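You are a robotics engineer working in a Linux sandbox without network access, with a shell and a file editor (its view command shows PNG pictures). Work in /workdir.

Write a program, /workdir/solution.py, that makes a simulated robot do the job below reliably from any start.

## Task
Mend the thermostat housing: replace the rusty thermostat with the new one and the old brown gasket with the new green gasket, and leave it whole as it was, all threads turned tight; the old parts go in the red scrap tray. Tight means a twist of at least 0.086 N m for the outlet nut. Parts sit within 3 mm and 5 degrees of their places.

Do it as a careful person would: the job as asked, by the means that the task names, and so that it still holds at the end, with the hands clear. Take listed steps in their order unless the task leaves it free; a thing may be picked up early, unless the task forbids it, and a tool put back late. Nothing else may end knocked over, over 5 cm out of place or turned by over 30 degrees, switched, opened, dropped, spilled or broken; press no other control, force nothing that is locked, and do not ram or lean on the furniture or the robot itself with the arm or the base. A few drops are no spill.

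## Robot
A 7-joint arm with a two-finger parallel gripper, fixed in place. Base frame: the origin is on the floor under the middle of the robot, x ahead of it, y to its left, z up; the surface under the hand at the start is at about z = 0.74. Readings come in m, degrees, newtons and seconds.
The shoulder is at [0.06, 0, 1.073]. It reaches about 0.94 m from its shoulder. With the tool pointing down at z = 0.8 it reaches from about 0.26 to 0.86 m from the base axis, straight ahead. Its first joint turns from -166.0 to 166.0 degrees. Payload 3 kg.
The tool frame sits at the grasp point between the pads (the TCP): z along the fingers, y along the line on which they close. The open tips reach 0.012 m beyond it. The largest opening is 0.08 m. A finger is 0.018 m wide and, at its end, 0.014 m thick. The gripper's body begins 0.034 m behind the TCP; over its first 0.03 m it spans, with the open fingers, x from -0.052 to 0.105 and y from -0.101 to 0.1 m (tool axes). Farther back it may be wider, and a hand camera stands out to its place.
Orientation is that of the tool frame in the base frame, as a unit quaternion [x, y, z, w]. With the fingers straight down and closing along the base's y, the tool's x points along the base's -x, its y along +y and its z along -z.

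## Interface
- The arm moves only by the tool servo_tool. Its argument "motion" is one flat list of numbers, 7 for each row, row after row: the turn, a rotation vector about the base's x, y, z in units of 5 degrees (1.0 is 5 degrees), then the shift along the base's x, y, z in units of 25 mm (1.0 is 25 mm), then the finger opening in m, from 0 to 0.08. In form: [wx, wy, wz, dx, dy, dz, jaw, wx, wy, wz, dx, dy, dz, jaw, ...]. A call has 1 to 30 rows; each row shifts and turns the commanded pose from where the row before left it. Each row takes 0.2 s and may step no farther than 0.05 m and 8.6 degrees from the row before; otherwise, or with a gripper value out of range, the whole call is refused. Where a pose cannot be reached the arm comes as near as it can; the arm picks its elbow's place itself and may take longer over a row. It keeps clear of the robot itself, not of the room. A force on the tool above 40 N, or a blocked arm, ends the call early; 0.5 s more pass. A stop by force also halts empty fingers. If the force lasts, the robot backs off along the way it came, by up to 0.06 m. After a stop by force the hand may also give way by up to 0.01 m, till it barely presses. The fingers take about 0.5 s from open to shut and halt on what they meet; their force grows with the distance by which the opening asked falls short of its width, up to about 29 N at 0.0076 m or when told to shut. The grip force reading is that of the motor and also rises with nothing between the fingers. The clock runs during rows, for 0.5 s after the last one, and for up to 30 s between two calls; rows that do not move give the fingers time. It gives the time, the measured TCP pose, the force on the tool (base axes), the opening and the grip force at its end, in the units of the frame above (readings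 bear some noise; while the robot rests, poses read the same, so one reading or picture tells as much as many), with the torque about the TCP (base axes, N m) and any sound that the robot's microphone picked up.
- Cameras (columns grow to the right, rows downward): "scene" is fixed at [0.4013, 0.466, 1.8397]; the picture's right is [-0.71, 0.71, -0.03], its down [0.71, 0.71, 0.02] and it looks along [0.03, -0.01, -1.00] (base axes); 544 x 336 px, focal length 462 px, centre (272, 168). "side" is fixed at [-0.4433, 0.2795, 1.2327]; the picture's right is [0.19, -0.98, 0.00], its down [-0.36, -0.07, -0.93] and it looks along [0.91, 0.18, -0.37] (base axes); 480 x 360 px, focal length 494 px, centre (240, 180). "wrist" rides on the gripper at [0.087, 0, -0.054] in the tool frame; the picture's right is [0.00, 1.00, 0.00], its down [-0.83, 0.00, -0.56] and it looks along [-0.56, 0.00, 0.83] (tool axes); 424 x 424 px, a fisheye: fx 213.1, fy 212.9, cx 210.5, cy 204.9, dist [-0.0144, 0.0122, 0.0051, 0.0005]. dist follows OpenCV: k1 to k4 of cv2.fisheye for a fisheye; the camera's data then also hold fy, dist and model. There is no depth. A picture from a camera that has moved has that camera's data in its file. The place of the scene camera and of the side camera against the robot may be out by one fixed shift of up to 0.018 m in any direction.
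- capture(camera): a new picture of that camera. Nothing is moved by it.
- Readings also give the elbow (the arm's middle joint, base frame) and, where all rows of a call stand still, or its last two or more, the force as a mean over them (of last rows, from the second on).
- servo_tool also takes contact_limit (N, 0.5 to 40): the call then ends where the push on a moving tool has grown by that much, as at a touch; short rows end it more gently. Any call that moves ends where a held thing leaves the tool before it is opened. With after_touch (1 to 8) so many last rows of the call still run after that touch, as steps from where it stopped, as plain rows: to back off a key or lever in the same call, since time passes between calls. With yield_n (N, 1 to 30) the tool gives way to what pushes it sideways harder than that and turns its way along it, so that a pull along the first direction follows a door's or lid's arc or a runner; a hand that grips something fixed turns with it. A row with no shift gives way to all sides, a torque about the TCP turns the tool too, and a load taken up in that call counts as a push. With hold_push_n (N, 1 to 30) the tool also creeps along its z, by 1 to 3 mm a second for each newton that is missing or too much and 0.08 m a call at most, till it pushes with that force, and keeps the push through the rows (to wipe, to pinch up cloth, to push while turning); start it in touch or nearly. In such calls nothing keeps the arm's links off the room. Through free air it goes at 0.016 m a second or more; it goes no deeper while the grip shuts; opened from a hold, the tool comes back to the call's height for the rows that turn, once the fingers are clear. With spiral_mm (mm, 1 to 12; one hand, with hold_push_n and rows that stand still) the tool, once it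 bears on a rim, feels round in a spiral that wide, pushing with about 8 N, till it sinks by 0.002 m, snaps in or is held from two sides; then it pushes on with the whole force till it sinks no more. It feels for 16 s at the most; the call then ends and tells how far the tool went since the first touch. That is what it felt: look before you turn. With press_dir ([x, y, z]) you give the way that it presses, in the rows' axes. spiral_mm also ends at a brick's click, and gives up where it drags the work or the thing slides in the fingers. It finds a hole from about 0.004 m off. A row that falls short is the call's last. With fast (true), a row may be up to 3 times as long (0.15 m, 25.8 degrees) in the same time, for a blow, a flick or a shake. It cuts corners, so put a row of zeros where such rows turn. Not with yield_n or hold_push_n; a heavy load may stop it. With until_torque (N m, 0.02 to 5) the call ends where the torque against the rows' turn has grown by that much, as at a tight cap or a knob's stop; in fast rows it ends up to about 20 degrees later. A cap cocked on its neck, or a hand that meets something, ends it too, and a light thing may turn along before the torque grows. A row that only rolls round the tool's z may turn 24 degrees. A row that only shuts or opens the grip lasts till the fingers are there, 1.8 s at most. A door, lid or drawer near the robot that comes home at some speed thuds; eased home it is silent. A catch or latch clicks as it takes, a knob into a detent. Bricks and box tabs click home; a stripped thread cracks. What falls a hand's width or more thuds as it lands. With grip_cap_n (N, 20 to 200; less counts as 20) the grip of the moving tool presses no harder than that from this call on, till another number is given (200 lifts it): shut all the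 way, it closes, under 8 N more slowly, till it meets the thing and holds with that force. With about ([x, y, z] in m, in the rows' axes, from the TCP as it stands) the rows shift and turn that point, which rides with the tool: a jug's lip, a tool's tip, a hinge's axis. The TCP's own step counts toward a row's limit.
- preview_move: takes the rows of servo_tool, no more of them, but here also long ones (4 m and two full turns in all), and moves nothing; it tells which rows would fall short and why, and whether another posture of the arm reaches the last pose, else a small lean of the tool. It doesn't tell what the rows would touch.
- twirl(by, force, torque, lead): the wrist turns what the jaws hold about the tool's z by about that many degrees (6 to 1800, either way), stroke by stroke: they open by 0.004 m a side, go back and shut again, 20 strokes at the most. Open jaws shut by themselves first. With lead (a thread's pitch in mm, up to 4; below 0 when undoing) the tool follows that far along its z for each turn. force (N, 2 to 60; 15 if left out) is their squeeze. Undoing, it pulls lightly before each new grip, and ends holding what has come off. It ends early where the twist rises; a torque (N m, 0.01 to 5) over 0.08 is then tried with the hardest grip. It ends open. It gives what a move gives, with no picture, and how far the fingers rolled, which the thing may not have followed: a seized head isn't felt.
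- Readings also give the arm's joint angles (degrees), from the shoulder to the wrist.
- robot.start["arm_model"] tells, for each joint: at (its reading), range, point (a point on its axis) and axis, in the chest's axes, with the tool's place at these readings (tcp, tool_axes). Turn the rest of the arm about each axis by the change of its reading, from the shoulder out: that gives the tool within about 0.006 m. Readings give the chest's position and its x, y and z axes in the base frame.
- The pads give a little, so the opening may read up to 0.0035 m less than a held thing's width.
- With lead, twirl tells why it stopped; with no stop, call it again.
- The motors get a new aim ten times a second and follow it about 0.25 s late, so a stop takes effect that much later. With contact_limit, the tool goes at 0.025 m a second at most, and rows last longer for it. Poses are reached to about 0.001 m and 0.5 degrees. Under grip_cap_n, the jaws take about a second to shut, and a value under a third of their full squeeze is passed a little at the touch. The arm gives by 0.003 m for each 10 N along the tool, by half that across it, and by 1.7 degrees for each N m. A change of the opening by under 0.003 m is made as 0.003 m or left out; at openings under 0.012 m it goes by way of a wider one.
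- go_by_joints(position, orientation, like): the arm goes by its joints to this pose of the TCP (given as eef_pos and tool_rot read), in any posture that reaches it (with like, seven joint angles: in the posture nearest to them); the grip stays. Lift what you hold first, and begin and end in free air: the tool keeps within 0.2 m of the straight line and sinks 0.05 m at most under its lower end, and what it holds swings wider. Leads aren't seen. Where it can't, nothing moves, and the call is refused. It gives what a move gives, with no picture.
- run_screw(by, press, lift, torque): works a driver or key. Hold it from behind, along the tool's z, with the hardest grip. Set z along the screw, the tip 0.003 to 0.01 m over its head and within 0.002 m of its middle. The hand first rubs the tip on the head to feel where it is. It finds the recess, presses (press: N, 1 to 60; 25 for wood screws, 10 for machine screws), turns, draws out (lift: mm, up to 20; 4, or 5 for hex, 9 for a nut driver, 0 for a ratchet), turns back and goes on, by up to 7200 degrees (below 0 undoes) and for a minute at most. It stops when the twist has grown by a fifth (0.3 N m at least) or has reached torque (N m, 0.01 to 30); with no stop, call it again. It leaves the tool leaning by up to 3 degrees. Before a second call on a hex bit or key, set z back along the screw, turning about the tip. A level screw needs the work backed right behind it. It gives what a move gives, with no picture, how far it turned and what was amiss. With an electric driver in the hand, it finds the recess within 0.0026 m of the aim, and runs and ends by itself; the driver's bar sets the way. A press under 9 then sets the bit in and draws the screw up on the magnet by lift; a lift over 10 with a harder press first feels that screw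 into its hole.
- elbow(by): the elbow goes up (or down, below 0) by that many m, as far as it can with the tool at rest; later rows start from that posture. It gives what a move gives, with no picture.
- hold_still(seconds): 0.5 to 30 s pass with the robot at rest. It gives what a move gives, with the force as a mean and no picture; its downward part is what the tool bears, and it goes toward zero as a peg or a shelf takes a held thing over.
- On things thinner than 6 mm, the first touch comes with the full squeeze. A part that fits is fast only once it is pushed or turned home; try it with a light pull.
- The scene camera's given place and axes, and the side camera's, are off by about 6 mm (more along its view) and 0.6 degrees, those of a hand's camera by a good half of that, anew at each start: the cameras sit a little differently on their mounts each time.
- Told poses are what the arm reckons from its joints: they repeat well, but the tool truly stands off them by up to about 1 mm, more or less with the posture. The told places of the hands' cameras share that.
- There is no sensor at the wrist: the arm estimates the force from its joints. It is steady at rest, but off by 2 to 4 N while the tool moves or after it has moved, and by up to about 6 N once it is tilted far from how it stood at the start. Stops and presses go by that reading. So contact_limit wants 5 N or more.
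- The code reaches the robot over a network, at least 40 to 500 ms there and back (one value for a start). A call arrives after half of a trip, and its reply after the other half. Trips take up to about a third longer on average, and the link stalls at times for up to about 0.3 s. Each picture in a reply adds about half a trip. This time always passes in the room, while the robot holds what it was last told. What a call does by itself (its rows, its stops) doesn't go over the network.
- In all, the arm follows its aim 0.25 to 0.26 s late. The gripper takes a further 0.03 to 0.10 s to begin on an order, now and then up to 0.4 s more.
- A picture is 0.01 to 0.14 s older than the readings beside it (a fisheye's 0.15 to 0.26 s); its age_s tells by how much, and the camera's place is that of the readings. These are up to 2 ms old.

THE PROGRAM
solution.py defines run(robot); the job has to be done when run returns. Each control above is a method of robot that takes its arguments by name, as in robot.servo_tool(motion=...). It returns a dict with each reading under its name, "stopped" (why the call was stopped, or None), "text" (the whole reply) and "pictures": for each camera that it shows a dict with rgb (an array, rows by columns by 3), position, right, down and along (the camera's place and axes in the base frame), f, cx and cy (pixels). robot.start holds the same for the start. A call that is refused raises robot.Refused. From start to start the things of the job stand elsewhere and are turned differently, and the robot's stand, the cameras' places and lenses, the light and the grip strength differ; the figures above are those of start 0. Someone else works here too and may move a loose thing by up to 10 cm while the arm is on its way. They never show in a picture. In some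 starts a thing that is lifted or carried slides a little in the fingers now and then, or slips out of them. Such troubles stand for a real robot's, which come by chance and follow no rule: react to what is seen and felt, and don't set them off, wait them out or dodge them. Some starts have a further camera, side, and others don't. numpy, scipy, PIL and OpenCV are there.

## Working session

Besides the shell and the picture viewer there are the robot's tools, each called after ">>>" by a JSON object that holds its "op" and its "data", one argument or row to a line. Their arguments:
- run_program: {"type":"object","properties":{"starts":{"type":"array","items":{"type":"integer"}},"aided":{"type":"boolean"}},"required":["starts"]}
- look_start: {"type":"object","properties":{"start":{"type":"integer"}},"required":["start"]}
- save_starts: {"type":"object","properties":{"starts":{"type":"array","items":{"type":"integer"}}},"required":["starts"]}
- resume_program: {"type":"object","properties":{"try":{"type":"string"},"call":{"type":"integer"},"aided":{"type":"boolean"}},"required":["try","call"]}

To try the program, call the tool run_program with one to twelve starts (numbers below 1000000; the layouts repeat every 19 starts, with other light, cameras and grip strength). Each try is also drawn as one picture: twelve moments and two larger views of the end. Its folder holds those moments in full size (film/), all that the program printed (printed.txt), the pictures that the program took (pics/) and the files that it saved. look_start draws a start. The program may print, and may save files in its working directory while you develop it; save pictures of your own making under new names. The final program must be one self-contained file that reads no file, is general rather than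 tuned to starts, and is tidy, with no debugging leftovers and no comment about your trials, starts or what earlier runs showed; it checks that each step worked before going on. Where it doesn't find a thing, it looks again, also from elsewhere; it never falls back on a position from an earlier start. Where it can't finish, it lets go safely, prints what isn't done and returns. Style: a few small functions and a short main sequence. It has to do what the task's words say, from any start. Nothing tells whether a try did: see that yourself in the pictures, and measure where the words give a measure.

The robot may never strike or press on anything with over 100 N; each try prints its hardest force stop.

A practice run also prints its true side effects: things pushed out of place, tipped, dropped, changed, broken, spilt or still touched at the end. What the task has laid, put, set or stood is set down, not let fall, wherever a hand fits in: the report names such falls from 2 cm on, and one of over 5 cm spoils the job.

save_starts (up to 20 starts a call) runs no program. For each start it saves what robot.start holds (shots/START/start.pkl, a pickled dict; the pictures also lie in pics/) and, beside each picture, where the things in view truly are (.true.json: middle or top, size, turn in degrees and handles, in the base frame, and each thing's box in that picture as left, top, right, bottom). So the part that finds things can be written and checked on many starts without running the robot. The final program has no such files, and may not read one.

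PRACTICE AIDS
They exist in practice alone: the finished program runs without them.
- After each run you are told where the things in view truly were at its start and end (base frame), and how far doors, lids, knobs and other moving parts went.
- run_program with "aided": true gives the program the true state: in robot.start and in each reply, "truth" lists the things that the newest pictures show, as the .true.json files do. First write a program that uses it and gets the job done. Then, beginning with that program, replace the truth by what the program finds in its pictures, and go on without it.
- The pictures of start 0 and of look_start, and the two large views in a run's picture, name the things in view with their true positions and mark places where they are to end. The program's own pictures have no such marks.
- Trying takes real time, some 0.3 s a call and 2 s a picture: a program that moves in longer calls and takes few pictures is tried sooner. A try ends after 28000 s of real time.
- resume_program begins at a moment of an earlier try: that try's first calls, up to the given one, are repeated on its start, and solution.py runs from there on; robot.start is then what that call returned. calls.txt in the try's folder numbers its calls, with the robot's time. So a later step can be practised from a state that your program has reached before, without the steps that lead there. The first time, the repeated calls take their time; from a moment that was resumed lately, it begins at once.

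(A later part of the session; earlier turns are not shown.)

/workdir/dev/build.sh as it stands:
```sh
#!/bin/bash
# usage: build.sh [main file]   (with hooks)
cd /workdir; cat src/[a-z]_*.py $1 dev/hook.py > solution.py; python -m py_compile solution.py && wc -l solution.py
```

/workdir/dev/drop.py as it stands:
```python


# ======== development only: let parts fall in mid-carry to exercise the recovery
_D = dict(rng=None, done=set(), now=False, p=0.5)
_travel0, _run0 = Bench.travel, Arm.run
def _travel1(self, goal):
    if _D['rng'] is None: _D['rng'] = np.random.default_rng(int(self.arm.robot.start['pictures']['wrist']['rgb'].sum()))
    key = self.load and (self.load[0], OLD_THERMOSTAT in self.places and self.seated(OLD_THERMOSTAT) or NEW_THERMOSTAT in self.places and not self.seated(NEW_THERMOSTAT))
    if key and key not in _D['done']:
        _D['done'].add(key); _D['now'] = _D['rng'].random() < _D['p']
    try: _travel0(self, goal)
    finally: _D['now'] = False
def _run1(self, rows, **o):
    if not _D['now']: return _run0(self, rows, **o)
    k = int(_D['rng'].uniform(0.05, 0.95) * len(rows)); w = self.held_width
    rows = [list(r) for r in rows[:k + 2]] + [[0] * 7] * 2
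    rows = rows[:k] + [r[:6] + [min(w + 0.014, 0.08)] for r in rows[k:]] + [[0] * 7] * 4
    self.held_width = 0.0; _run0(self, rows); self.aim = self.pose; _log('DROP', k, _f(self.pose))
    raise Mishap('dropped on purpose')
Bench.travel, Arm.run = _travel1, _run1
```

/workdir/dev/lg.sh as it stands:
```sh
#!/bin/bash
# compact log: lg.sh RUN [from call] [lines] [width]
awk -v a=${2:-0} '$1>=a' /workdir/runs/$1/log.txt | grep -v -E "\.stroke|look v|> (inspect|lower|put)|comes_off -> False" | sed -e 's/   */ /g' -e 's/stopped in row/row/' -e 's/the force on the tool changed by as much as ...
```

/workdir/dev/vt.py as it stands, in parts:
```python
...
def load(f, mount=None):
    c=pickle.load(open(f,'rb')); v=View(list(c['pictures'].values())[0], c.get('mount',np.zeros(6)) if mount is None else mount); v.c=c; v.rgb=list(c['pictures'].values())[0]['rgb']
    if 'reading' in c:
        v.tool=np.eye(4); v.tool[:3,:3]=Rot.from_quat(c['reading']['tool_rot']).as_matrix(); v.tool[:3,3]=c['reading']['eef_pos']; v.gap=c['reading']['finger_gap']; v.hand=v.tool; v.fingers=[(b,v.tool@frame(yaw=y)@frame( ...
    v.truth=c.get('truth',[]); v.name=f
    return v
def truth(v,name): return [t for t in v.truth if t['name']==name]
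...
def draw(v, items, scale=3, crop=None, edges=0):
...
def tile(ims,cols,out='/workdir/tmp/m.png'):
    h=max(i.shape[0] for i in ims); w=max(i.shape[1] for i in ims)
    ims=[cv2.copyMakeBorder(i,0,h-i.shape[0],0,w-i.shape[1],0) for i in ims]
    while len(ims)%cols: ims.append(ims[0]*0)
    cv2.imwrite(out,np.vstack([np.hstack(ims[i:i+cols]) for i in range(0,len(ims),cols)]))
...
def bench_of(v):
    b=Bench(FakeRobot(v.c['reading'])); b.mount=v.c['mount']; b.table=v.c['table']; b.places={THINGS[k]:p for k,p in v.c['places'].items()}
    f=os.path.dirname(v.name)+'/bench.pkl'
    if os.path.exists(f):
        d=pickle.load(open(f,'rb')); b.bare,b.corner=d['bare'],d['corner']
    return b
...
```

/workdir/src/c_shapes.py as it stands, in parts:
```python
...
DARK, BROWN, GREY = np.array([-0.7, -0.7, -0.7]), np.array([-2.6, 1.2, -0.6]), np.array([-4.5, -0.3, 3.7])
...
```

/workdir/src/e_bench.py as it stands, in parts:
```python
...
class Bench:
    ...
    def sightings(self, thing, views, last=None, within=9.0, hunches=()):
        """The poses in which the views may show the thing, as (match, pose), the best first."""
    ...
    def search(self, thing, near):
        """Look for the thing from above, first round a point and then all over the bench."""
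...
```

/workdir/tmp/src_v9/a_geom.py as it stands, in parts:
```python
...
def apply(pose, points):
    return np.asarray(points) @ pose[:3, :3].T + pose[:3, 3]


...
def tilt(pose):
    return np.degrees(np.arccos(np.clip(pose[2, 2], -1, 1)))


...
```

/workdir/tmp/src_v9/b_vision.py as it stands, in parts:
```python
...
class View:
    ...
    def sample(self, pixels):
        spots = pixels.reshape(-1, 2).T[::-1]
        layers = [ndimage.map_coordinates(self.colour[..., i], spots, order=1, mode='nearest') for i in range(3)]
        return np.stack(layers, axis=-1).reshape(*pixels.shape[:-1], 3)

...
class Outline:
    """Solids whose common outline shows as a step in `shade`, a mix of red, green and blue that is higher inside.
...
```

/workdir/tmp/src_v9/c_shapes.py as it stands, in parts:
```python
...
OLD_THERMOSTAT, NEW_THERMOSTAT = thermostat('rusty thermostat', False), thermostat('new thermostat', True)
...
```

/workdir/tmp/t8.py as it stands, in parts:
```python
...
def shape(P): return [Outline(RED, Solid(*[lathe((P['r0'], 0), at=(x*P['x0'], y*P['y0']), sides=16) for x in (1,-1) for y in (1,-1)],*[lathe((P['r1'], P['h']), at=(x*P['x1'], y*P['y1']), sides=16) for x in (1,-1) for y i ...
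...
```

```bash
cd /workdir; for r in 057_start83 058_start87; do echo == $r; dev/lg.sh $r 0 200 150 | grep -v -E "plan_pick.*None|sightings" | head -30 | cut -c1-140; done
```

```text
== 057_start83
 0 0.0 > fit new_gasket
 7 1037.7 = inspect -> <631.7 -160.8 749.4 y45.1 t170.1> (1.1s)
 7 1037.7 = plan_pick new_gasket -> [2.041 <624.0 -190.0 758.4 y165.5 t180.0> 0.2052] (5.9s)
 7 1037.7 > pick new_gasket <624.0 -190.0 758.4 y165.5 t180.0> 
 21 1062.1 in_hand match 0.65 shift [-0.5 0.1 0.2] turn [ 0.2 -0.1 -1.2]
 25 1071.1 in_hand match 0.84 shift [ 1.5 0.1 -0.4] turn [-2.3 -1.9 -2.3]
 31 1079.8 stop: row 7: touch aske [0.3335, -0.4605, 0.7583] F [-0.5, 0.9, 1.3] gap 0.0116
 31 1079.8 = lower -> 0.0005922 (0.2s)
 33 1082.3 > fit new_gasket
 40 1092.2 = inspect -> <348.4 -435.5 749.7 y30.5 t170.6> (1.0s)
 40 1092.2 = plan_pick new_gasket -> [0.89 <301.3 -463.1 757.8 y-149.6 t157.0> 0.05857] (0.6s)
 40 1092.2 > pick new_gasket <301.3 -463.1 757.8 y-149.6 t157.0> 
 47 1106.8 in_hand match 0.68 shift [0.9 1.2 0.2] turn [-0. -0.1 -1.3]
 51 1117.5 in_hand match 0.66 shift [-0.3 -0.6 -0.4] turn [ 0.4 -0.5 0.1]
 57 1126.3 stop: row 7: touch aske [0.3209, -0.4499, 0.8228] F [-1.4, 1.2, 2.7] gap 0.0175
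 57 1126.3 = lower -> -0.0001114 (0.2s)
 59 1130.6 > fit new_gasket
 66 1142.1 = inspect -> <320.7 -452.3 739.7 y29.8 t0.0> (0.9s)
 66 1142.1 = plan_pick new_gasket -> [0.05562 <273.0 -480.9 757.7 y119.8 t169.0> 0.02682] (0.0s)
 66 1142.1 > pick new_gasket <273.0 -480.9 757.7 y119.8 t169.0> 
 79 1159.1 in_hand match 0.87 shift [-0.7 -0. -0.6] turn [-0.4 0. 0.4]
 83 1170.0 in_hand match 0.81 shift [-0.3 0.4 0.1] turn [-0.1 -0.3 0.1]
 89 1180.3 stop: row 9: touch aske [0.5248, -0.0012, 0.8279] F [-0.2, 1.5, -0.3] gap 0.0023
 89 1180.3 = lower -> -0.0002397 (0.5s)
 91 1182.9 > fit new_gasket
 98 1198.7 = inspect -> <580.7 -0.3 810.1 y-0.1 t0.0> (2.3s)
 98 1198.7 = fit -> True (2.3s)
 98 1198.7 > fit water_outlet
 105 1213.9 = inspect -> <506.3 -405.5 739.7 y55.3 t0.0> (1.3s)
 105 1213.9 = plan_pick water_outlet -> [0.03303 <506.3 -405.5 796.7 y-124.7 t180.0> 0.01351] (0.0s)
== 058_start87
 0 0.0 > fit new_gasket
 7 928.1 = inspect -> <540.3 173.5 749.4 y-59.1 t170.4> (0.9s)
 7 928.1 = plan_pick new_gasket -> [1.235 <512.3 220.4 757.6 y120.9 t157.0> 0.09967] (0.6s)
 7 928.1 > pick new_gasket <512.3 220.4 757.6 y120.9 t157.0> 
 18 942.9 in_hand match 0.53 shift [ 0.3 -0. 0. ] turn [-0.1 0. -0.1]
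 22 950.3 in_hand match 0.71 shift [-0.4 0.1 -0.4] turn [-0.2 -1. 0.3]
 28 958.3 stop: row 7: touch aske [0.5562, 0.1446, 0.8232] F [2.5, -0.2, -0.8] gap 0.0177
 28 958.3 = lower -> -0.0009899 (0.1s)
 30 962.2 > fit new_gasket
 37 973.0 = inspect -> <557.5 142.5 740.2 y119.8 t0.0> (1.0s)
 37 973.0 = plan_pick new_gasket -> [0.05194 <586.1 94.8 758.2 y-150.2 t169.0> 0.02408] (0.0s)
 37 973.0 > pick new_gasket <586.1 94.8 758.2 y-150.2 t169.0> 
 51 989.3 in_hand match 0.92 shift [-0.7 -0.8 0.1] turn [-0. -0.2 0.2]
 55 998.7 in_hand match 0.81 shift [-0.1 0.1 -0.1] turn [-0. -0.1 0.1]
 61 1007.8 stop: row 9: touch aske [0.4071, 0.4757, 0.8282] F [-1.9, 0.2, 1.7] gap 0.0023
 61 1007.8 = lower -> -8.425e-05 (0.8s)
 63 1010.1 > fit new_gasket
 70 1024.9 = inspect -> <445.5 515.7 810.6 y45.3 t0.0> (1.9s)
 70 1024.9 = fit -> True (2.0s)
 70 1024.9 > fit water_outlet
 77 1035.9 = inspect -> <474.3 381.7 744.3 y82.5 t6.5> (1.6s)
 77 1035.9 = plan_pick water_outlet -> [0.01193 <475.7 375.4 800.9 y-97.5 t173.5> 0.002141] (0.0s)
 77 1035.9 > pick water_outlet <475.7 375.4 800.9 y-97.5 t173.5> 
 87 1050.1 in_hand match 0.55 shift [ 0.3 -0.5 0.4] turn [0.4 0.2 0.2]
 91 1057.3 in_hand match 0.63 shift [-0.3 -0. 0. ] turn [-0.1 0.1 0. ]
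 93 1064.4 stop: row 21: touch ask [0.4455, 0.517, 0.8702] F [-1.4, -0.8, -0.1] gap 0.0341
 93 1064.4 = lower -> -0.0004064 (0.7s)
 95 1066.8 > fit water_outlet
 102 1075.3 = inspect -> <445.4 516.4 813.4 y45.8 t0.0> (1.6s)
 102 1075.3 = fit -> True (1.6s)
```

```bash
cd /workdir; awk 'length>120' src/*.py; rm -rf tmp/src_v10; cp -r src tmp/src_v10; dev/build.sh dev/drop.py
```

```text
1853 solution.py
```

>>> {"op": "run_program", "data": {
  "starts": [88,89,90,91,92,93,94,95,96,97],
  "aided": true
}}

```text
start 88: the program ran to its end; ended at 2114 s after 1228 calls; force stops 0; side effects: none; picture: runs/059_start88/film.png
truly, at the start (base frame, m): new thermostat middle [0.644, 0.265, 0.765], turned -162.0 degrees; new green gasket middle [0.541, -0.271, 0.749], turned -23.0 degrees; water outlet middle [0.63, 0.15, 0.85], turned -90.0 degrees; outlet nut middle [0.63, 0.202, 0.829], turned -90.0 degrees; outlet nut middle [0.63, 0.098, 0.829], turned -90.0 degrees; rusty thermostat middle [0.63, 0.15, 0.805], turned -90.0 degrees; old brown gasket middle [0.619, 0.15, 0.819], turned -90.0 degrees; red scrap tray inside top [0.63, 0.44, 0.744], turned -90.0 degrees; thermostat rest middle [0.59, -0.04, 0.756], turned -90.0 degrees
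truly, at the end (base frame, m): new thermostat middle [0.631, 0.15, 0.805], turned 90.0 degrees; new green gasket middle [0.62, 0.15, 0.819], turned -90.0 degrees; water outlet middle [0.63, 0.15, 0.85], turned -90.0 degrees; outlet nut middle [0.63, 0.202, 0.829], turned -151.0 degrees; outlet nut middle [0.63, 0.098, 0.829], turned -27.0 degrees; rusty thermostat middle [0.656, 0.371, 0.767], turned 33.0 degrees; old brown gasket middle [0.631, 0.485, 0.753], turned -30.0 degrees; red scrap tray inside top [0.63, 0.441, 0.744], turned -90.0 degrees; red scrap tray middle [0.63, 0.441, 0.755], turned -90.0 degrees; leaflet middle [0.879, 0.021, 0.873], turned -77.0 degrees
While trying to take off the left nut: dropped on purpose.
While trying to take off the right nut: dropped on purpose.
While trying to take off the water outlet: dropped on purpose.
While trying to take out the rusty thermostat: dropped on purpose.
While trying to fit the new thermostat: dropped on purpose.
While trying to fit the new gasket: dropped on purpose.
While trying to fit and tighten the left nut: dropped on purpose.
The thermostat and the gasket are replaced, both nuts are tight and the old parts lie in the tray.

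start 89: the program ran to its end; ended at 1630 s after 1068 calls; force stops 0; side effects: none; picture: runs/059_start89/film.png
truly, at the start (base frame, m): new thermostat middle [0.598, 0.478, 0.765], turned 88.0 degrees; new green gasket middle [0.671, 0.303, 0.749], turned 42.0 degrees; water outlet middle [0.445, 0.516, 0.85], turned -45.0 degrees; outlet nut middle [0.409, 0.553, 0.829], turned -45.0 degrees; outlet nut middle [0.482, 0.479, 0.829], turned -45.0 degrees; old brown gasket middle [0.438, 0.509, 0.819], turned -45.0 degrees; red scrap tray inside top [0.24, 0.721, 0.744], turned -45.0 degrees; red scrap tray middle [0.24, 0.721, 0.755], turned -45.0 degrees
truly, at the end (base frame, m): new thermostat middle [0.446, 0.516, 0.805], turned 135.0 degrees; new green gasket middle [0.438, 0.51, 0.819], turned -45.0 degrees; water outlet middle [0.446, 0.516, 0.85], turned 135.0 degrees; outlet nut middle [0.409, 0.553, 0.829], turned 68.0 degrees; outlet nut middle [0.482, 0.479, 0.829], turned 130.0 degrees; rusty thermostat middle [0.286, 0.674, 0.769], turned -120.0 degrees; old brown gasket middle [0.21, 0.753, 0.753], turned 30.0 degrees; red scrap tray inside top [0.241, 0.722, 0.744], turned -45.0 degrees; red scrap tray middle [0.241, 0.722, 0.755], turned -45.0 degrees
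While trying to fit the water outlet: dropped on purpose.
While trying to fit and tighten the left nut: the fingers missed the left nut.
While trying to fit and tighten the right nut: dropped on purpose.
The thermostat and the gasket are replaced, both nuts are tight and the old parts lie in the tray.

start 90: the program ran to its end; ended at 2023 s after 1118 calls; force stops 0; side effects: none; picture: runs/059_start90/film.png
truly, at the start (base frame, m): new thermostat middle [0.636, 0.485, 0.765], turned -63.0 degrees; new green gasket middle [0.76, 0.32, 0.749], turned -107.0 degrees; water outlet middle [0.481, 0.552, 0.85], turned -45.0 degrees; outlet nut middle [0.444, 0.588, 0.829], turned -45.0 degrees; outlet nut middle [0.518, 0.515, 0.829], turned -45.0 degrees; old brown gasket middle [0.473, 0.544, 0.819], turned -45.0 degrees; red scrap tray inside top [0.276, 0.757, 0.744], turned -45.0 degrees
truly, at the end (base frame, m): new thermostat middle [0.481, 0.551, 0.805], turned -45.0 degrees; new green gasket middle [0.474, 0.543, 0.819], turned -44.0 degrees; water outlet middle [0.48, 0.552, 0.85], turned 135.0 degrees; outlet nut middle [0.444, 0.588, 0.829], turned 11.0 degrees; outlet nut middle [0.518, 0.515, 0.829], turned 74.0 degrees; rusty thermostat middle [0.321, 0.71, 0.769], turned -119.0 degrees; old brown gasket middle [0.244, 0.789, 0.753], turned 29.0 degrees; red scrap tray inside top [0.275, 0.757, 0.744], turned -45.0 degrees; red scrap tray middle [0.275, 0.757, 0.755], turned -45.0 degrees; leaflet middle [0.561, 0.8, 0.873], turned -49.0 degrees
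While trying to take off the left nut: dropped on purpose.
While trying to take off the right nut: dropped on purpose.
While trying to take off the water outlet: dropped on purpose.
While trying to take out the old gasket: dropped on purpose.
While trying to fit the water outlet: dropped on purpose.
While trying to fit and tighten the left nut: dropped on purpose.
The thermostat and the gasket are replaced, both nuts are tight and the old parts lie in the tray.

start 91: the program ran to its end; ended at 1357 s after 736 calls; force stops 0; side effects: none; picture: runs/059_start91/film.png
truly, at the start (base frame, m): new thermostat middle [0.41, 0.248, 0.765], turned -43.0 degrees; new green gasket middle [0.652, 0.23, 0.749], turned 118.0 degrees; water outlet middle [0.445, 0.516, 0.85], turned -45.0 degrees; outlet nut middle [0.409, 0.553, 0.829], turned -45.0 degrees; outlet nut middle [0.482, 0.479, 0.829], turned -45.0 degrees; old brown gasket middle [0.438, 0.509, 0.819], turned -45.0 degrees; red scrap tray inside top [0.24, 0.721, 0.744], turned -45.0 degrees
truly, at the end (base frame, m): 
While trying to take off the left nut: dropped on purpose.
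While trying to take out the old gasket: dropped on purpose.
While trying to take out the rusty thermostat: dropped on purpose.
Stopped: the rusty thermostat was not found. Not done: take out the rusty thermostat; fit the new thermostat; fit the new gasket; fit the water outlet; fit and tighten the left nut; fit and tighten the right nut; leave the old gasket in the tray; leave the rusty thermostat in the tray

start 92: the program ran to its end; ended at 1945 s after 1203 calls; force stops 0; side effects: none; picture: runs/059_start92/film.png
truly, at the start (base frame, m): new thermostat middle [0.598, 0.467, 0.765], turned -174.0 degrees; new green gasket middle [0.556, 0.195, 0.749], turned -55.0 degrees; water outlet middle [0.445, 0.516, 0.85], turned -45.0 degrees; outlet nut middle [0.409, 0.553, 0.829], turned -45.0 degrees; outlet nut middle [0.482, 0.479, 0.829], turned -45.0 degrees; rusty thermostat middle [0.445, 0.516, 0.805], turned -45.0 degrees; old brown gasket middle [0.438, 0.509, 0.819], turned -45.0 degrees; red scrap tray inside top [0.24, 0.721, 0.744], turned -45.0 degrees
truly, at the end (base frame, m): new thermostat middle [0.446, 0.517, 0.805], turned 136.0 degrees; new green gasket middle [0.438, 0.508, 0.819], turned -45.0 degrees; water outlet middle [0.445, 0.516, 0.85], turned -45.0 degrees; outlet nut middle [0.409, 0.553, 0.829], turned -118.0 degrees; outlet nut middle [0.482, 0.479, 0.829], turned 78.0 degrees; rusty thermostat middle [0.272, 0.69, 0.769], turned -90.0 degrees; old brown gasket middle [0.21, 0.753, 0.746], turned -120.0 degrees; red scrap tray inside top [0.241, 0.721, 0.744], turned -45.0 degrees; red scrap tray middle [0.241, 0.721, 0.755], turned -45.0 degrees; leaflet middle [0.632, 0.713, 0.873],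 turned -50.0 degrees
While trying to take off the left nut: dropped on purpose.
While trying to take off the right nut: dropped on purpose.
While trying to take off the water outlet: dropped on purpose.
While trying to fit the new thermostat: dropped on purpose.
While trying to fit the new gasket: dropped on purpose.
While trying to fit the water outlet: dropped on purpose.
The thermostat and the gasket are replaced, both nuts are tight and the old parts lie in the tray.

start 93: the program ran to its end; ended at 2389 s after 1395 calls; force stops 0; side effects: none; picture: runs/059_start93/film.png
truly, at the start (base frame, m): new thermostat middle [0.386, 0.463, 0.765], turned -60.0 degrees; new green gasket middle [0.706, 0.55, 0.749], turned 7.0 degrees; water outlet middle [0.41, 0.622, 0.85], turned -45.0 degrees; outlet nut middle [0.373, 0.659, 0.829], turned -45.0 degrees; outlet nut middle [0.447, 0.585, 0.829], turned -45.0 degrees; old brown gasket middle [0.403, 0.615, 0.819], turned -45.0 degrees; red scrap tray inside top [0.205, 0.827, 0.744], turned -45.0 degrees
truly, at the end (base frame, m): new thermostat middle [0.411, 0.622, 0.805], turned -46.0 degrees; new green gasket middle [0.402, 0.615, 0.819], turned -45.0 degrees; water outlet middle [0.411, 0.622, 0.85], turned 135.0 degrees; outlet nut middle [0.373, 0.659, 0.829], turned 68.0 degrees; outlet nut middle [0.447, 0.585, 0.829], turned 11.0 degrees; rusty thermostat middle [0.272, 0.817, 0.767], turned -49.0 degrees; old brown gasket middle [0.207, 0.828, 0.753], turned 30.0 degrees; red scrap tray inside top [0.205, 0.828, 0.744], turned -45.0 degrees; red scrap tray middle [0.205, 0.828, 0.755], turned -45.0 degrees; leaflet middle [0.547, 0.887, 0.873], turned -64.0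 degrees
While trying to take out the old gasket: dropped on purpose.
While trying to take out the old gasket: the fingers met something on their way to the old gasket.
While trying to take out the rusty thermostat: dropped on purpose.
While trying to fit the water outlet: dropped on purpose.
While trying to fit and tighten the right nut: dropped on purpose.
The thermostat and the gasket are replaced, both nuts are tight and the old parts lie in the tray.

start 94: the program ran to its end; ended at 1807 s after 1104 calls; force stops 0; side effects: none; picture: runs/059_start94/film.png
truly, at the start (base frame, m): new thermostat middle [0.797, -0.265, 0.765], turned -141.0 degrees; new green gasket middle [0.511, -0.503, 0.749], turned 48.0 degrees; water outlet middle [0.63, -0.05, 0.85], turned -90.0 degrees; outlet nut middle [0.63, 0.002, 0.829], turned -90.0 degrees; outlet nut middle [0.63, -0.102, 0.829], turned -90.0 degrees; old brown gasket middle [0.62, -0.05, 0.819], turned -90.0 degrees; red scrap tray inside top [0.63, 0.24, 0.744], turned -90.0 degrees
truly, at the end (base frame, m): new thermostat middle [0.63, -0.05, 0.805], turned -90.0 degrees; new green gasket middle [0.619, -0.049, 0.819], turned -90.0 degrees; water outlet middle [0.629, -0.05, 0.85], turned -90.0 degrees; outlet nut middle [0.63, 0.002, 0.829], turned -150.0 degrees; outlet nut middle [0.63, -0.102, 0.829], turned -28.0 degrees; rusty thermostat middle [0.63, 0.305, 0.769], turned -90.0 degrees; old brown gasket middle [0.628, 0.197, 0.746], turned -36.0 degrees; red scrap tray inside top [0.63, 0.241, 0.744], turned -90.0 degrees; red scrap tray middle [0.63, 0.241, 0.755], turned -90.0 degrees; leaflet middle [0.922, 0.068, 0.873], turned -106.0 degrees
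While trying to take off the water outlet: dropped on purpose.
While trying to take out the old gasket: dropped on purpose.
While trying to fit and tighten the left nut: dropped on purpose.
The thermostat and the gasket are replaced, both nuts are tight and the old parts lie in the tray.

start 95: the program ran to its end; ended at 1943 s after 1212 calls; force stops 0; side effects: none; picture: runs/059_start95/film.png
truly, at the start (base frame, m): new thermostat middle [0.335, 0.357, 0.765], turned 130.0 degrees; new green gasket middle [0.65, 0.204, 0.749], turned 30.0 degrees; water outlet middle [0.481, 0.481, 0.85], turned -45.0 degrees; outlet nut middle [0.444, 0.518, 0.829], turned -45.0 degrees; outlet nut middle [0.518, 0.444, 0.829], turned -45.0 degrees; old brown gasket middle [0.473, 0.473, 0.819], turned -45.0 degrees; red scrap tray inside top [0.276, 0.686, 0.744], turned -45.0 degrees; thermostat rest middle [0.587, 0.318, 0.756], turned -45.0 degrees
truly, at the end (base frame, m): new thermostat middle [0.481, 0.48, 0.805], turned 135.0 degrees; new green gasket middle [0.473, 0.474, 0.819], turned -45.0 degrees; water outlet middle [0.481, 0.48, 0.85], turned -45.0 degrees; outlet nut middle [0.444, 0.518, 0.829], turned -46.0 degrees; outlet nut middle [0.518, 0.444, 0.829], turned 16.0 degrees; rusty thermostat middle [0.322, 0.64, 0.769], turned 0.0 degrees; old brown gasket middle [0.245, 0.718, 0.753], turned 30.0 degrees; red scrap tray inside top [0.276, 0.686, 0.744], turned -45.0 degrees; red scrap tray middle [0.276, 0.686, 0.755], turned -45.0 degrees; leaflet middle [0.634, 0.681, 0.873], turned -33.0 degrees
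While trying to take off the left nut: dropped on purpose.
While trying to take off the right nut: the part slipped out of the fingers.
While trying to take off the water outlet: dropped on purpose.
While trying to fit the new thermostat: dropped on purpose.
While trying to fit the new gasket: the part slipped out of the fingers.
While trying to fit the water outlet: dropped on purpose.
While trying to fit and tighten the left nut: dropped on purpose.
The thermostat and the gasket are replaced, both nuts are tight and the old parts lie in the tray.

start 96: the program ran to its end; ended at 1628 s after 1063 calls; force stops 0; side effects: none; picture: runs/059_start96/film.png
truly, at the start (base frame, m): new thermostat middle [0.735, -0.228, 0.765], turned 168.0 degrees; new green gasket middle [0.562, -0.385, 0.749], turned -90.0 degrees; water outlet middle [0.63, -0.05, 0.85], turned -90.0 degrees; outlet nut middle [0.63, 0.002, 0.829], turned -90.0 degrees; outlet nut middle [0.63, -0.102, 0.829], turned -90.0 degrees; old brown gasket middle [0.62, -0.05, 0.819], turned -90.0 degrees; red scrap tray inside top [0.63, 0.24, 0.744], turned -90.0 degrees; red scrap tray middle [0.63, 0.24, 0.755], turned -90.0 degrees
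truly, at the end (base frame, m): new thermostat middle [0.629, -0.05, 0.805], turned -90.0 degrees; new green gasket middle [0.62, -0.049, 0.819], turned -90.0 degrees; water outlet middle [0.63, -0.05, 0.85], turned 90.0 degrees; outlet nut middle [0.63, 0.002, 0.829], turned 34.0 degrees; outlet nut middle [0.63, -0.102, 0.829], turned -25.0 degrees; rusty thermostat middle [0.63, 0.174, 0.769], turned -90.0 degrees; old brown gasket middle [0.63, 0.285, 0.753], turned -30.0 degrees; red scrap tray inside top [0.63, 0.24, 0.744], turned -90.0 degrees; red scrap tray middle [0.63, 0.24, 0.755], turned -90.0 degrees; leaflet middle [0.872, 0.076, 0.873], turned -99.0 degrees
While trying to take off the water outlet: dropped on purpose.
While trying to take out the rusty thermostat: dropped on purpose.
While trying to fit the water outlet: the part slipped out of the fingers.
While trying to fit and tighten the left nut: the part slipped out of the fingers.
The thermostat and the gasket are replaced, both nuts are tight and the old parts lie in the tray.

start 97: the program ran to its end; ended at 970 s after 595 calls; force stops 0; side effects: none; picture: runs/059_start97/film.png
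truly, at the start (base frame, m): new thermostat middle [0.342, 0.596, 0.765], turned -6.0 degrees; new green gasket middle [0.572, 0.244, 0.749], turned -57.0 degrees; water outlet middle [0.481, 0.622, 0.85], turned -45.0 degrees; outlet nut middle [0.444, 0.659, 0.829], turned -45.0 degrees; outlet nut middle [0.518, 0.585, 0.829], turned -45.0 degrees; old brown gasket middle [0.473, 0.615, 0.819], turned -45.0 degrees; red scrap tray inside top [0.276, 0.827, 0.744], turned -45.0 degrees
truly, at the end (base frame, m): new thermostat middle [0.481, 0.622, 0.805], turned -45.0 degrees; new green gasket middle [0.473, 0.615, 0.819], turned -45.0 degrees; water outlet middle [0.481, 0.622, 0.85], turned -45.0 degrees; outlet nut middle [0.424, 0.635, 0.756], turned 78.0 degrees; outlet nut middle [0.424, 0.396, 0.746], turned 0.0 degrees; rusty thermostat middle [0.349, 0.807, 0.769], turned -120.0 degrees; old brown gasket middle [0.292, 0.813, 0.753], turned 30.0 degrees; red scrap tray inside top [0.276, 0.827, 0.744], turned -45.0 degrees; thermostat rest middle [0.587, 0.46, 0.756], turned -45.0 degrees; red scrap tray middle [0.276, 0.827, 0.755], turned -45.0 degrees; leaflet middle [0.769, 0.732, 0.873], turned -28.0 degrees
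While trying to take off the left nut: dropped on purpose.
While trying to fit the new thermostat: dropped on purpose.
Stopped: the left nut lies where the hand cannot take it. Not done: fit and tighten the left nut; fit and tighten the right nut; leave the old gasket in the tray; leave the rusty thermostat in the tray
```

```bash
cd /workdir; c=$(grep DROP runs/059_start91/log.txt | tail -1 | awk '{print $1}'); awk -v a=$c '$1>=a' runs/059_start91/log.txt | grep -v "> inspect" | cut -c1-200 | sed 's/  */ /g' | head -30; cat > tmp/a7.py <<'E'
import sys
exec(open('/workdir/dev/vt.py').read())
c=int(sys.argv[1]); ims=[]
fs=sorted(glob.glob('runs/059_start91/v*.pkl'),key=lambda f:int(f.split('/v')[1][:-4]))
for f in fs:
    v=load(f)
    if v.c['call']>c and len(ims)<6:
        ims.append(draw(v,[],1.25)); print(f[-8:],[(np.round(t['centre'],3),t['yaw'],t['tilt']) for t in truth(v,'rusty thermostat')])
tile(ims,3)
E
python tmp/a7.py $c
```

```text
 427 747.1 stop: [0.3598, 0.6161, 0.8878] F [2.8, 0.7, 0.8] gap 0.0 heard: thud
 427 747.1 DROP 7 <359.8 616.1 887.8 y-71.4 t179.8>
 427 747.1 ! lower Mishap dropped on purpose
 427 747.1 ! put Mishap dropped on purpose
 427 747.1 ! scrap Mishap dropped on purpose
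 427 747.1 > recover 
 430 750.5 > search rusty_thermostat [0.36 0.6155 0.838]
 433 753.9 look v53 <360.0 615.8 940.0 y-116.1 t179.7> gap 0.0802
 436 759.6 look v54 <359.2 615.6 940.0 y3.7 t179.9> gap 0.0802
 439 767.2 look v55 <359.7 616.0 940.0 y173.8 t179.8> gap 0.0802
 439 767.2 = sightings rusty_thermostat [v53 v54 v55] -> [[0.4398 <366.1 553.5 782.7 y-30.8 t135.9>] [0.3795 <359.1 573.8 779.3 y28.4 t143.1>] [0.3686 <327.8 586.9 743.5 y-46.9 t61.0>] [0.3619 <3
 442 776.1 look v56 <350.3 562.9 835.5 y-177.6 t179.9> gap 0.0802
 445 781.4 look v57 <350.5 563.1 885.1 y-87.5 t180.0> gap 0.0802
 445 781.4 = sightings rusty_thermostat [v56 v57] <366.1 553.5 782.7 y-30.8 t135.9> 0.06 -> [[0.5465 <325.5 549.9 778.8 y-133.7 t120.5>] [0.5268 <326.7 549.5 778.7 y-115.3 t121.6>] [0.5251 <364.
 445 781.4 = sightings rusty_thermostat [v57] <366.1 553.5 782.7 y-30.8 t135.9> 0.2 -> [[0.5085 <278.4 673.7 756.6 y82.2 t60.9>] [0.4386 <248.3 725.7 789.5 y114.4 t135.0>] [0.3865 <331.9 553.6 7
 448 787.6 look v58 <280.7 695.7 834.5 y-78.0 t179.9> gap 0.0802
 451 792.7 look v59 <281.3 695.5 835.1 y-167.6 t179.9> gap 0.0802
 451 792.7 = sightings rusty_thermostat [v58 v59] <278.4 673.7 756.6 y82.2 t60.9> 0.06 -> [[0.2144 <268.1 712.5 787.3 y127.0 t132.0>]] (1.3s)
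 451 792.7 = sightings rusty_thermostat [v59] <278.4 673.7 756.6 y82.2 t60.9> 0.2 -> [[0.5702 <345.5 586.9 782.6 y58.5 t134.9>] [0.5228 <344.7 588.0 782.7 y63.7 t135.1>] [0.5013 <338.5 593.8 789
 454 799.1 look v60 <335.2 571.9 835.1 y-176.0 t179.6> gap 0.0802
 457 807.0 look v61 <335.8 571.3 835.1 y4.1 t179.9> gap 0.0802
 457 807.0 = sightings rusty_thermostat [v60 v61] <345.5 586.9 782.6 y58.5 t134.9> 0.06 -> [[0.5045 <363.7 582.9 747.9 y-122.2 t58.7>] [0.4844 <364.4 578.8 753.4 y-152.6 t63.3>] [0.3268 <326.4 5
 457 807.0 = sightings rusty_thermostat [v61] <345.5 586.9 782.6 y58.5 t134.9> 0.2 -> [[0.5938 <297.7 690.8 750.0 y94.9 t60.9>] [0.4907 <255.8 736.6 782.9 y121.3 t135.0>] [0.4853 <263.7 727.1 78
 460 815.1 look v62 <394.7 467.4 1039.9 y-135.0 t179.9> gap 0.0802
 463 819.9 look v63 <252.5 636.4 1040.4 y-135.0 t179.7> gap 0.0802
 466 827.2 look v64 <586.4 305.3 1040.1 y-134.9 t179.9> gap 0.0802
 466 827.2 = sightings rusty_thermostat [v62 v63 v64] -> [[0.4889 <365.4 561.3 784.5 y-13.9 t137.9>] [0.4817 <365.1 559.7 785.1 y-28.4 t138.4>] [0.4731 <365.9 561.6 784.2 y-14.8 t136.1>] [0.4282 
 469 840.2 look v65 <349.5 565.7 835.2 y-177.3 t179.8> gap 0.0802
 472 845.2 look v66 <349.2 565.9 885.2 y-87.1 t179.5> gap 0.0802
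 472 845.2 = sightings rusty_thermostat [v65 v66] <365.4 561.3 784.5 y-13.9 t137.9> 0.06 -> [[0.5487 <326.0 549.9 778.5 y-132.6 t121.1>] [0.5306 <364.6 580.4 749.3 y-133.4 t59.4>] [0.5273 <364.7
/v53.pkl []
/v54.pkl []
/v55.pkl []
/v56.pkl []
/v57.pkl []
/v58.pkl []
```

View /workdir/tmp/m.png

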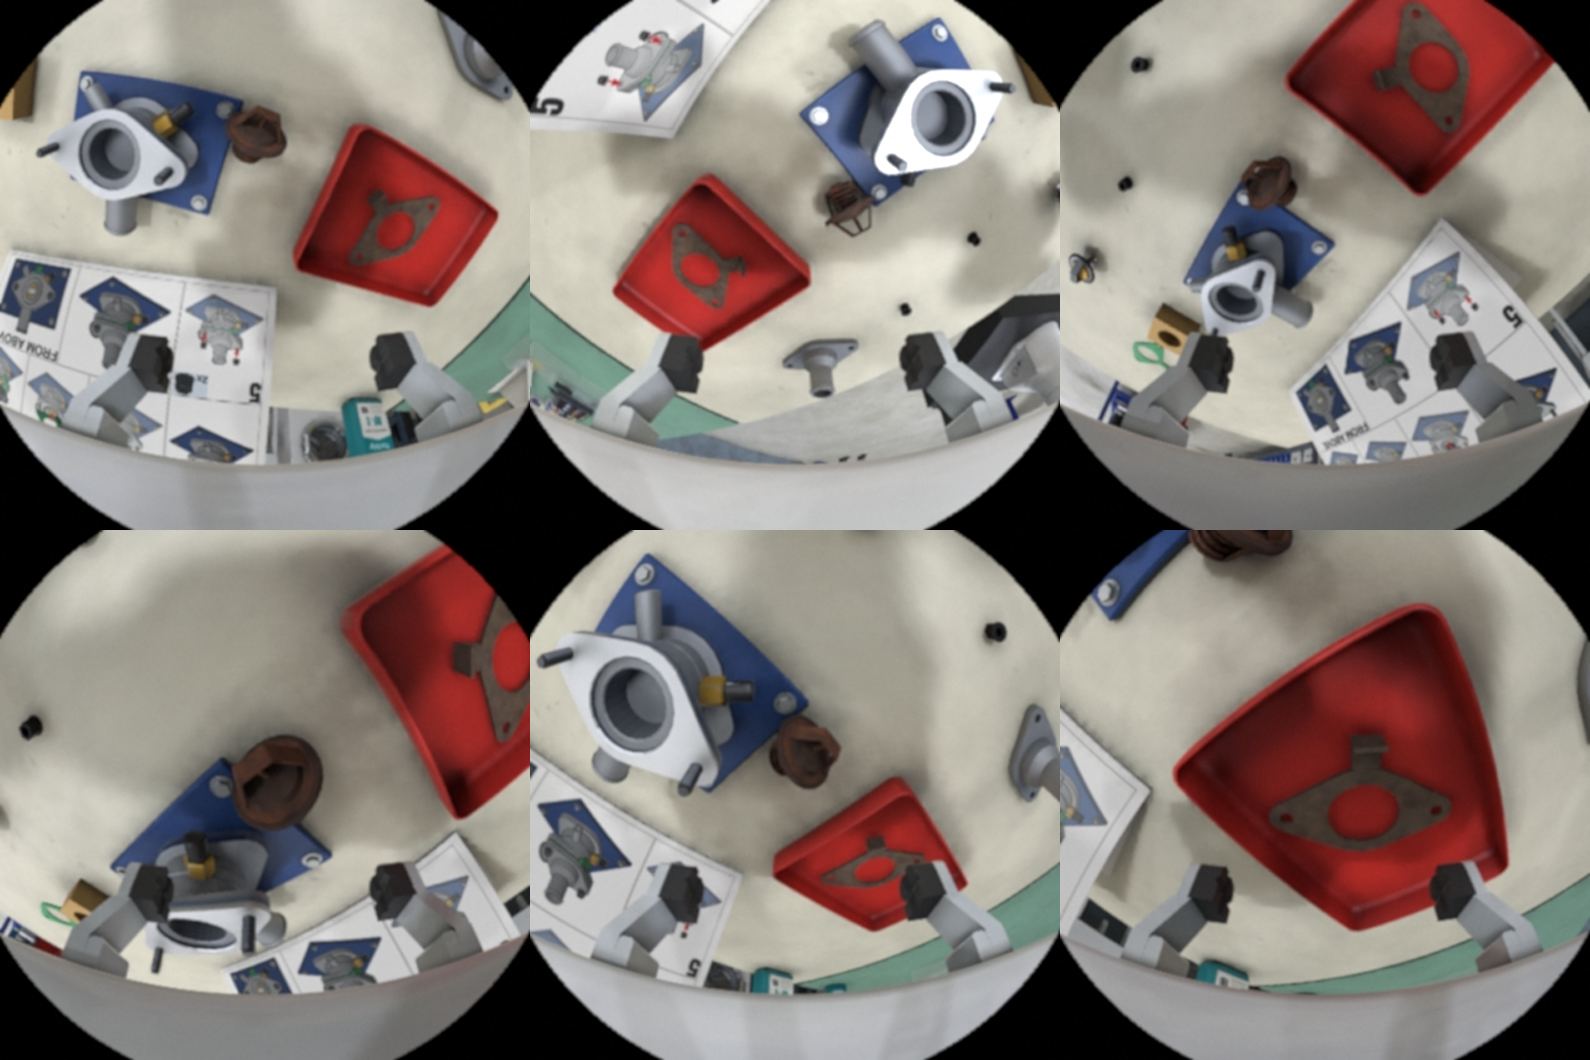

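```bash
cd /workdir; cat > tmp/a8.py <<'E'
import re,random
from multiprocessing import Pool
exec(open('/workdir/dev/vt.py').read())
ring,cage=OLD_THERMOSTAT.bulk[:2]; top=OLD_THERMOSTAT.shape[1].solids[1]
VAR=[OLD_THERMOSTAT.shape,[Outline(BROWN,ring,cage),Outline(None,top)]]
def cases():
    for r in sorted(glob.glob('runs/0[2345]*')):
        if not os.path.exists(r+'/log.txt'): continue
        for l in open(r+'/log.txt'):
            m=re.search(r'sightings +rusty_thermostat \[v(\d+) v(\d+)\] <.*0.06 -> \[\[([\d.]+) <([-\d.]+) ([-\d.]+) ([-\d.]+) y([-\d.]+) t([\d.]+)',l)
            if m: yield r,[int(m[1]),int(m[2])],float(m[3]),np.array([float(m[i]) for i in (4,5,6,7,8)])
def job(c):
    r,ids,m0,p0=c; t=OLD_THERMOSTAT
    try:
        vs=[load(f'{r}/v{i}.pkl') for i in ids]; be=bench_of(vs[-1]); out=[]
    except Exception: return None
    tr=[x for v in vs for x in truth(v,'rusty thermostat')]
    for sh in VAR:
        t.shape=t.marks=sh
        s=be.sightings(t,vs,be.places[t],0.06)
        out.append((s[0][0],tilt(s[0][1]),1000*np.linalg.norm(apply(s[0][1],t.middle)-tr[-1]['centre']) if tr else -1) if s else (0,0,-1))
    return r[5:],ids[0],tr[-1]['tilt'] if tr else -1,out
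C=list(cases()); random.seed(0)
C2=[c for c in C if c[3][4]>20 or c[2]<0.6]; C1=[c for c in C if not(c[3][4]>20 or c[2]<0.6)]
print(len(C1),len(C2))
with Pool(2) as pool: R=[x for x in pool.map(job,random.sample(C2,min(len(C2),60))+random.sample(C1,50),1) if x]
low=[x for x in R if min(o[0] for o in x[3])<0.62 or abs(x[3][0][1]-x[3][1][1])>10 or max(o[2] for o in x[3])>5]
for x in sorted(low): print(x[:3],' | '.join('%.2f t%3.0f e%4.1f'%o for o in x[3]))
A=np.array([x[3] for x in R if x not in low]); print(len(A),np.percentile(A[:,:,0],[0,10,50],axis=0),np.percentile(A[:,:,2],[50,90,100],axis=0))
E
timeout 560 python tmp/a8.py
```

```text
201 263
('032_start35', 89, 0) 0.00 t  0 e-1.0 | 0.00 t  0 e-1.0
('032_start35', 98, 0) 0.00 t  0 e-1.0 | 0.00 t  0 e-1.0
('032_start35', 102, 0) 0.00 t  0 e-1.0 | 0.00 t  0 e-1.0
('032_start35', 111, 0) 0.00 t  0 e-1.0 | 0.00 t  0 e-1.0
('032_start35', 113, 0) 0.00 t  0 e-1.0 | 0.00 t  0 e-1.0
('032_start35', 115, 0) 0.00 t  0 e-1.0 | 0.00 t  0 e-1.0
('032_start35', 138, 0) 0.00 t  0 e-1.0 | 0.00 t  0 e-1.0
('032_start36', 57, -1) 0.00 t  0 e-1.0 | 0.00 t  0 e-1.0
('032_start36', 96, 0) 0.16 t139 e60.7 | 0.24 t 63 e69.2
('032_start36', 105, -1) 0.00 t  0 e-1.0 | 0.00 t  0 e-1.0
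('032_start37', 73, -1) 0.00 t  0 e-1.0 | 0.00 t  0 e-1.0
('032_start37', 77, -1) 0.00 t  0 e-1.0 | 0.00 t  0 e-1.0
('032_start37', 95, -1) 0.00 t  0 e-1.0 | 0.00 t  0 e-1.0
('032_start37', 112, -1) 0.00 t  0 e-1.0 | 0.00 t  0 e-1.0
('032_start37', 114, -1) 0.00 t  0 e-1.0 | 0.00 t  0 e-1.0
('032_start40', 60, -1) 0.00 t  0 e-1.0 | 0.00 t  0 e-1.0
('032_start40', 75, -1) 0.00 t  0 e-1.0 | 0.00 t  0 e-1.0
('032_start40', 80, -1) 0.00 t  0 e-1.0 | 0.00 t  0 e-1.0
('032_start40', 105, -1) 0.00 t  0 e-1.0 | 0.00 t  0 e-1.0
('032_start41', 73, -1) 0.00 t  0 e-1.0 | 0.00 t  0 e-1.0
('032_start41', 77, -1) 0.00 t  0 e-1.0 | 0.00 t  0 e-1.0
('032_start41', 94, -1) 0.00 t  0 e-1.0 | 0.00 t  0 e-1.0
('032_start41', 101, -1) 0.00 t  0 e-1.0 | 0.00 t  0 e-1.0
('032_start41', 118, -1) 0.00 t  0 e-1.0 | 0.00 t  0 e-1.0
('032_start41', 124, -1) 0.00 t  0 e-1.0 | 0.00 t  0 e-1.0
('032_start43', 55, -1) 0.00 t  0 e-1.0 | 0.00 t  0 e-1.0
('032_start43', 64, -1) 0.00 t  0 e-1.0 | 0.00 t  0 e-1.0
('032_start43', 72, -1) 0.00 t  0 e-1.0 | 0.00 t  0 e-1.0
('032_start43', 74, -1) 0.00 t  0 e-1.0 | 0.00 t  0 e-1.0
('032_start43', 81, -1) 0.00 t  0 e-1.0 | 0.00 t  0 e-1.0
('032_start43', 99, -1) 0.00 t  0 e-1.0 | 0.00 t  0 e-1.0
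('032_start43', 109, -1) 0.00 t  0 e-1.0 | 0.00 t  0 e-1.0
('032_start43', 111, -1) 0.00 t  0 e-1.0 | 0.00 t  0 e-1.0
('033_start36', 43, 0) 0.47 t  2 e 0.4 | 0.56 t  0 e 0.5
('034_start40', 44, 0) 0.44 t  1 e 1.6 | 0.61 t  1 e 1.7
('035_start55', 85, 0) 0.51 t  3 e 0.7 | 0.58 t  2 e 0.5
('035_start58', 60, 54) 0.50 t131 e 9.7 | 0.46 t135 e 3.9
('035_start58', 73, 54) 0.67 t128 e 5.8 | 0.55 t127 e 5.7
('035_start64', 84, 0) 0.60 t  1 e 1.0 | 0.60 t  1 e 1.0
('040_start67', 85, 0) 0.57 t  1 e 0.8 | 0.57 t  1 e 0.8
('040_start68', 90, 0) 0.60 t  0 e 1.0 | 0.60 t  0 e 1.0
('040_start74', 47, 0) 0.49 t  1 e 1.2 | 0.59 t  1 e 1.5
('053_start79', 54, 0) 0.00 t  0 e-1.0 | 0.00 t  0 e-1.0
('053_start79', 60, 0) 0.00 t  0 e-1.0 | 0.00 t  0 e-1.0
('053_start79', 66, 0) 0.00 t  0 e-1.0 | 0.00 t  0 e-1.0
('059_start88', 70, 61) 0.60 t 55 e 2.0 | 0.60 t 56 e 2.0
('059_start90', 133, 0) 0.61 t  2 e 0.9 | 0.61 t  2 e 0.9
('059_start91', 56, -1) 0.55 t121 e-1.0 | 0.59 t 60 e-1.0
('059_start91', 69, -1) 0.49 t 63 e-1.0 | 0.49 t 62 e-1.0
('059_start91', 75, -1) 0.55 t121 e-1.0 | 0.58 t 59 e-1.0
('059_start91', 79, -1) 0.59 t120 e-1.0 | 0.58 t 60 e-1.0
('059_start91', 105, -1) 0.30 t138 e-1.0 | 0.31 t136 e-1.0
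('059_start91', 109, -1) 0.23 t 67 e-1.0 | 0.20 t138 e-1.0
('059_start91', 137, -1) 0.38 t 70 e-1.0 | 0.29 t138 e-1.0
('059_start91', 141, -1) 0.34 t 50 e-1.0 | 0.33 t138 e-1.0
('059_start91', 145, -1) 0.31 t 67 e-1.0 | 0.31 t138 e-1.0
('059_start93', 88, 61) 0.47 t128 e 4.3 | 0.70 t 61 e 1.1
('059_start93', 99, 61) 0.39 t122 e 6.9 | 0.72 t 60 e 0.9
('059_start93', 116, 61) 0.52 t142 e35.7 | 0.58 t 58 e 1.4
('059_start93', 122, 61) 0.46 t137 e 5.5 | 0.56 t 56 e 2.9
('059_start93', 137, 61) 0.56 t 70 e17.1 | 0.57 t 56 e 4.4
('059_start93', 139, 61) 0.51 t 71 e16.8 | 0.40 t 71 e17.2
48 [[0.63 0.63]
 [0.64 0.64]
 [0.72 0.72]] [[1.42 1.37]
 [2.55 2.55]
 [3.53 3.53]]
```

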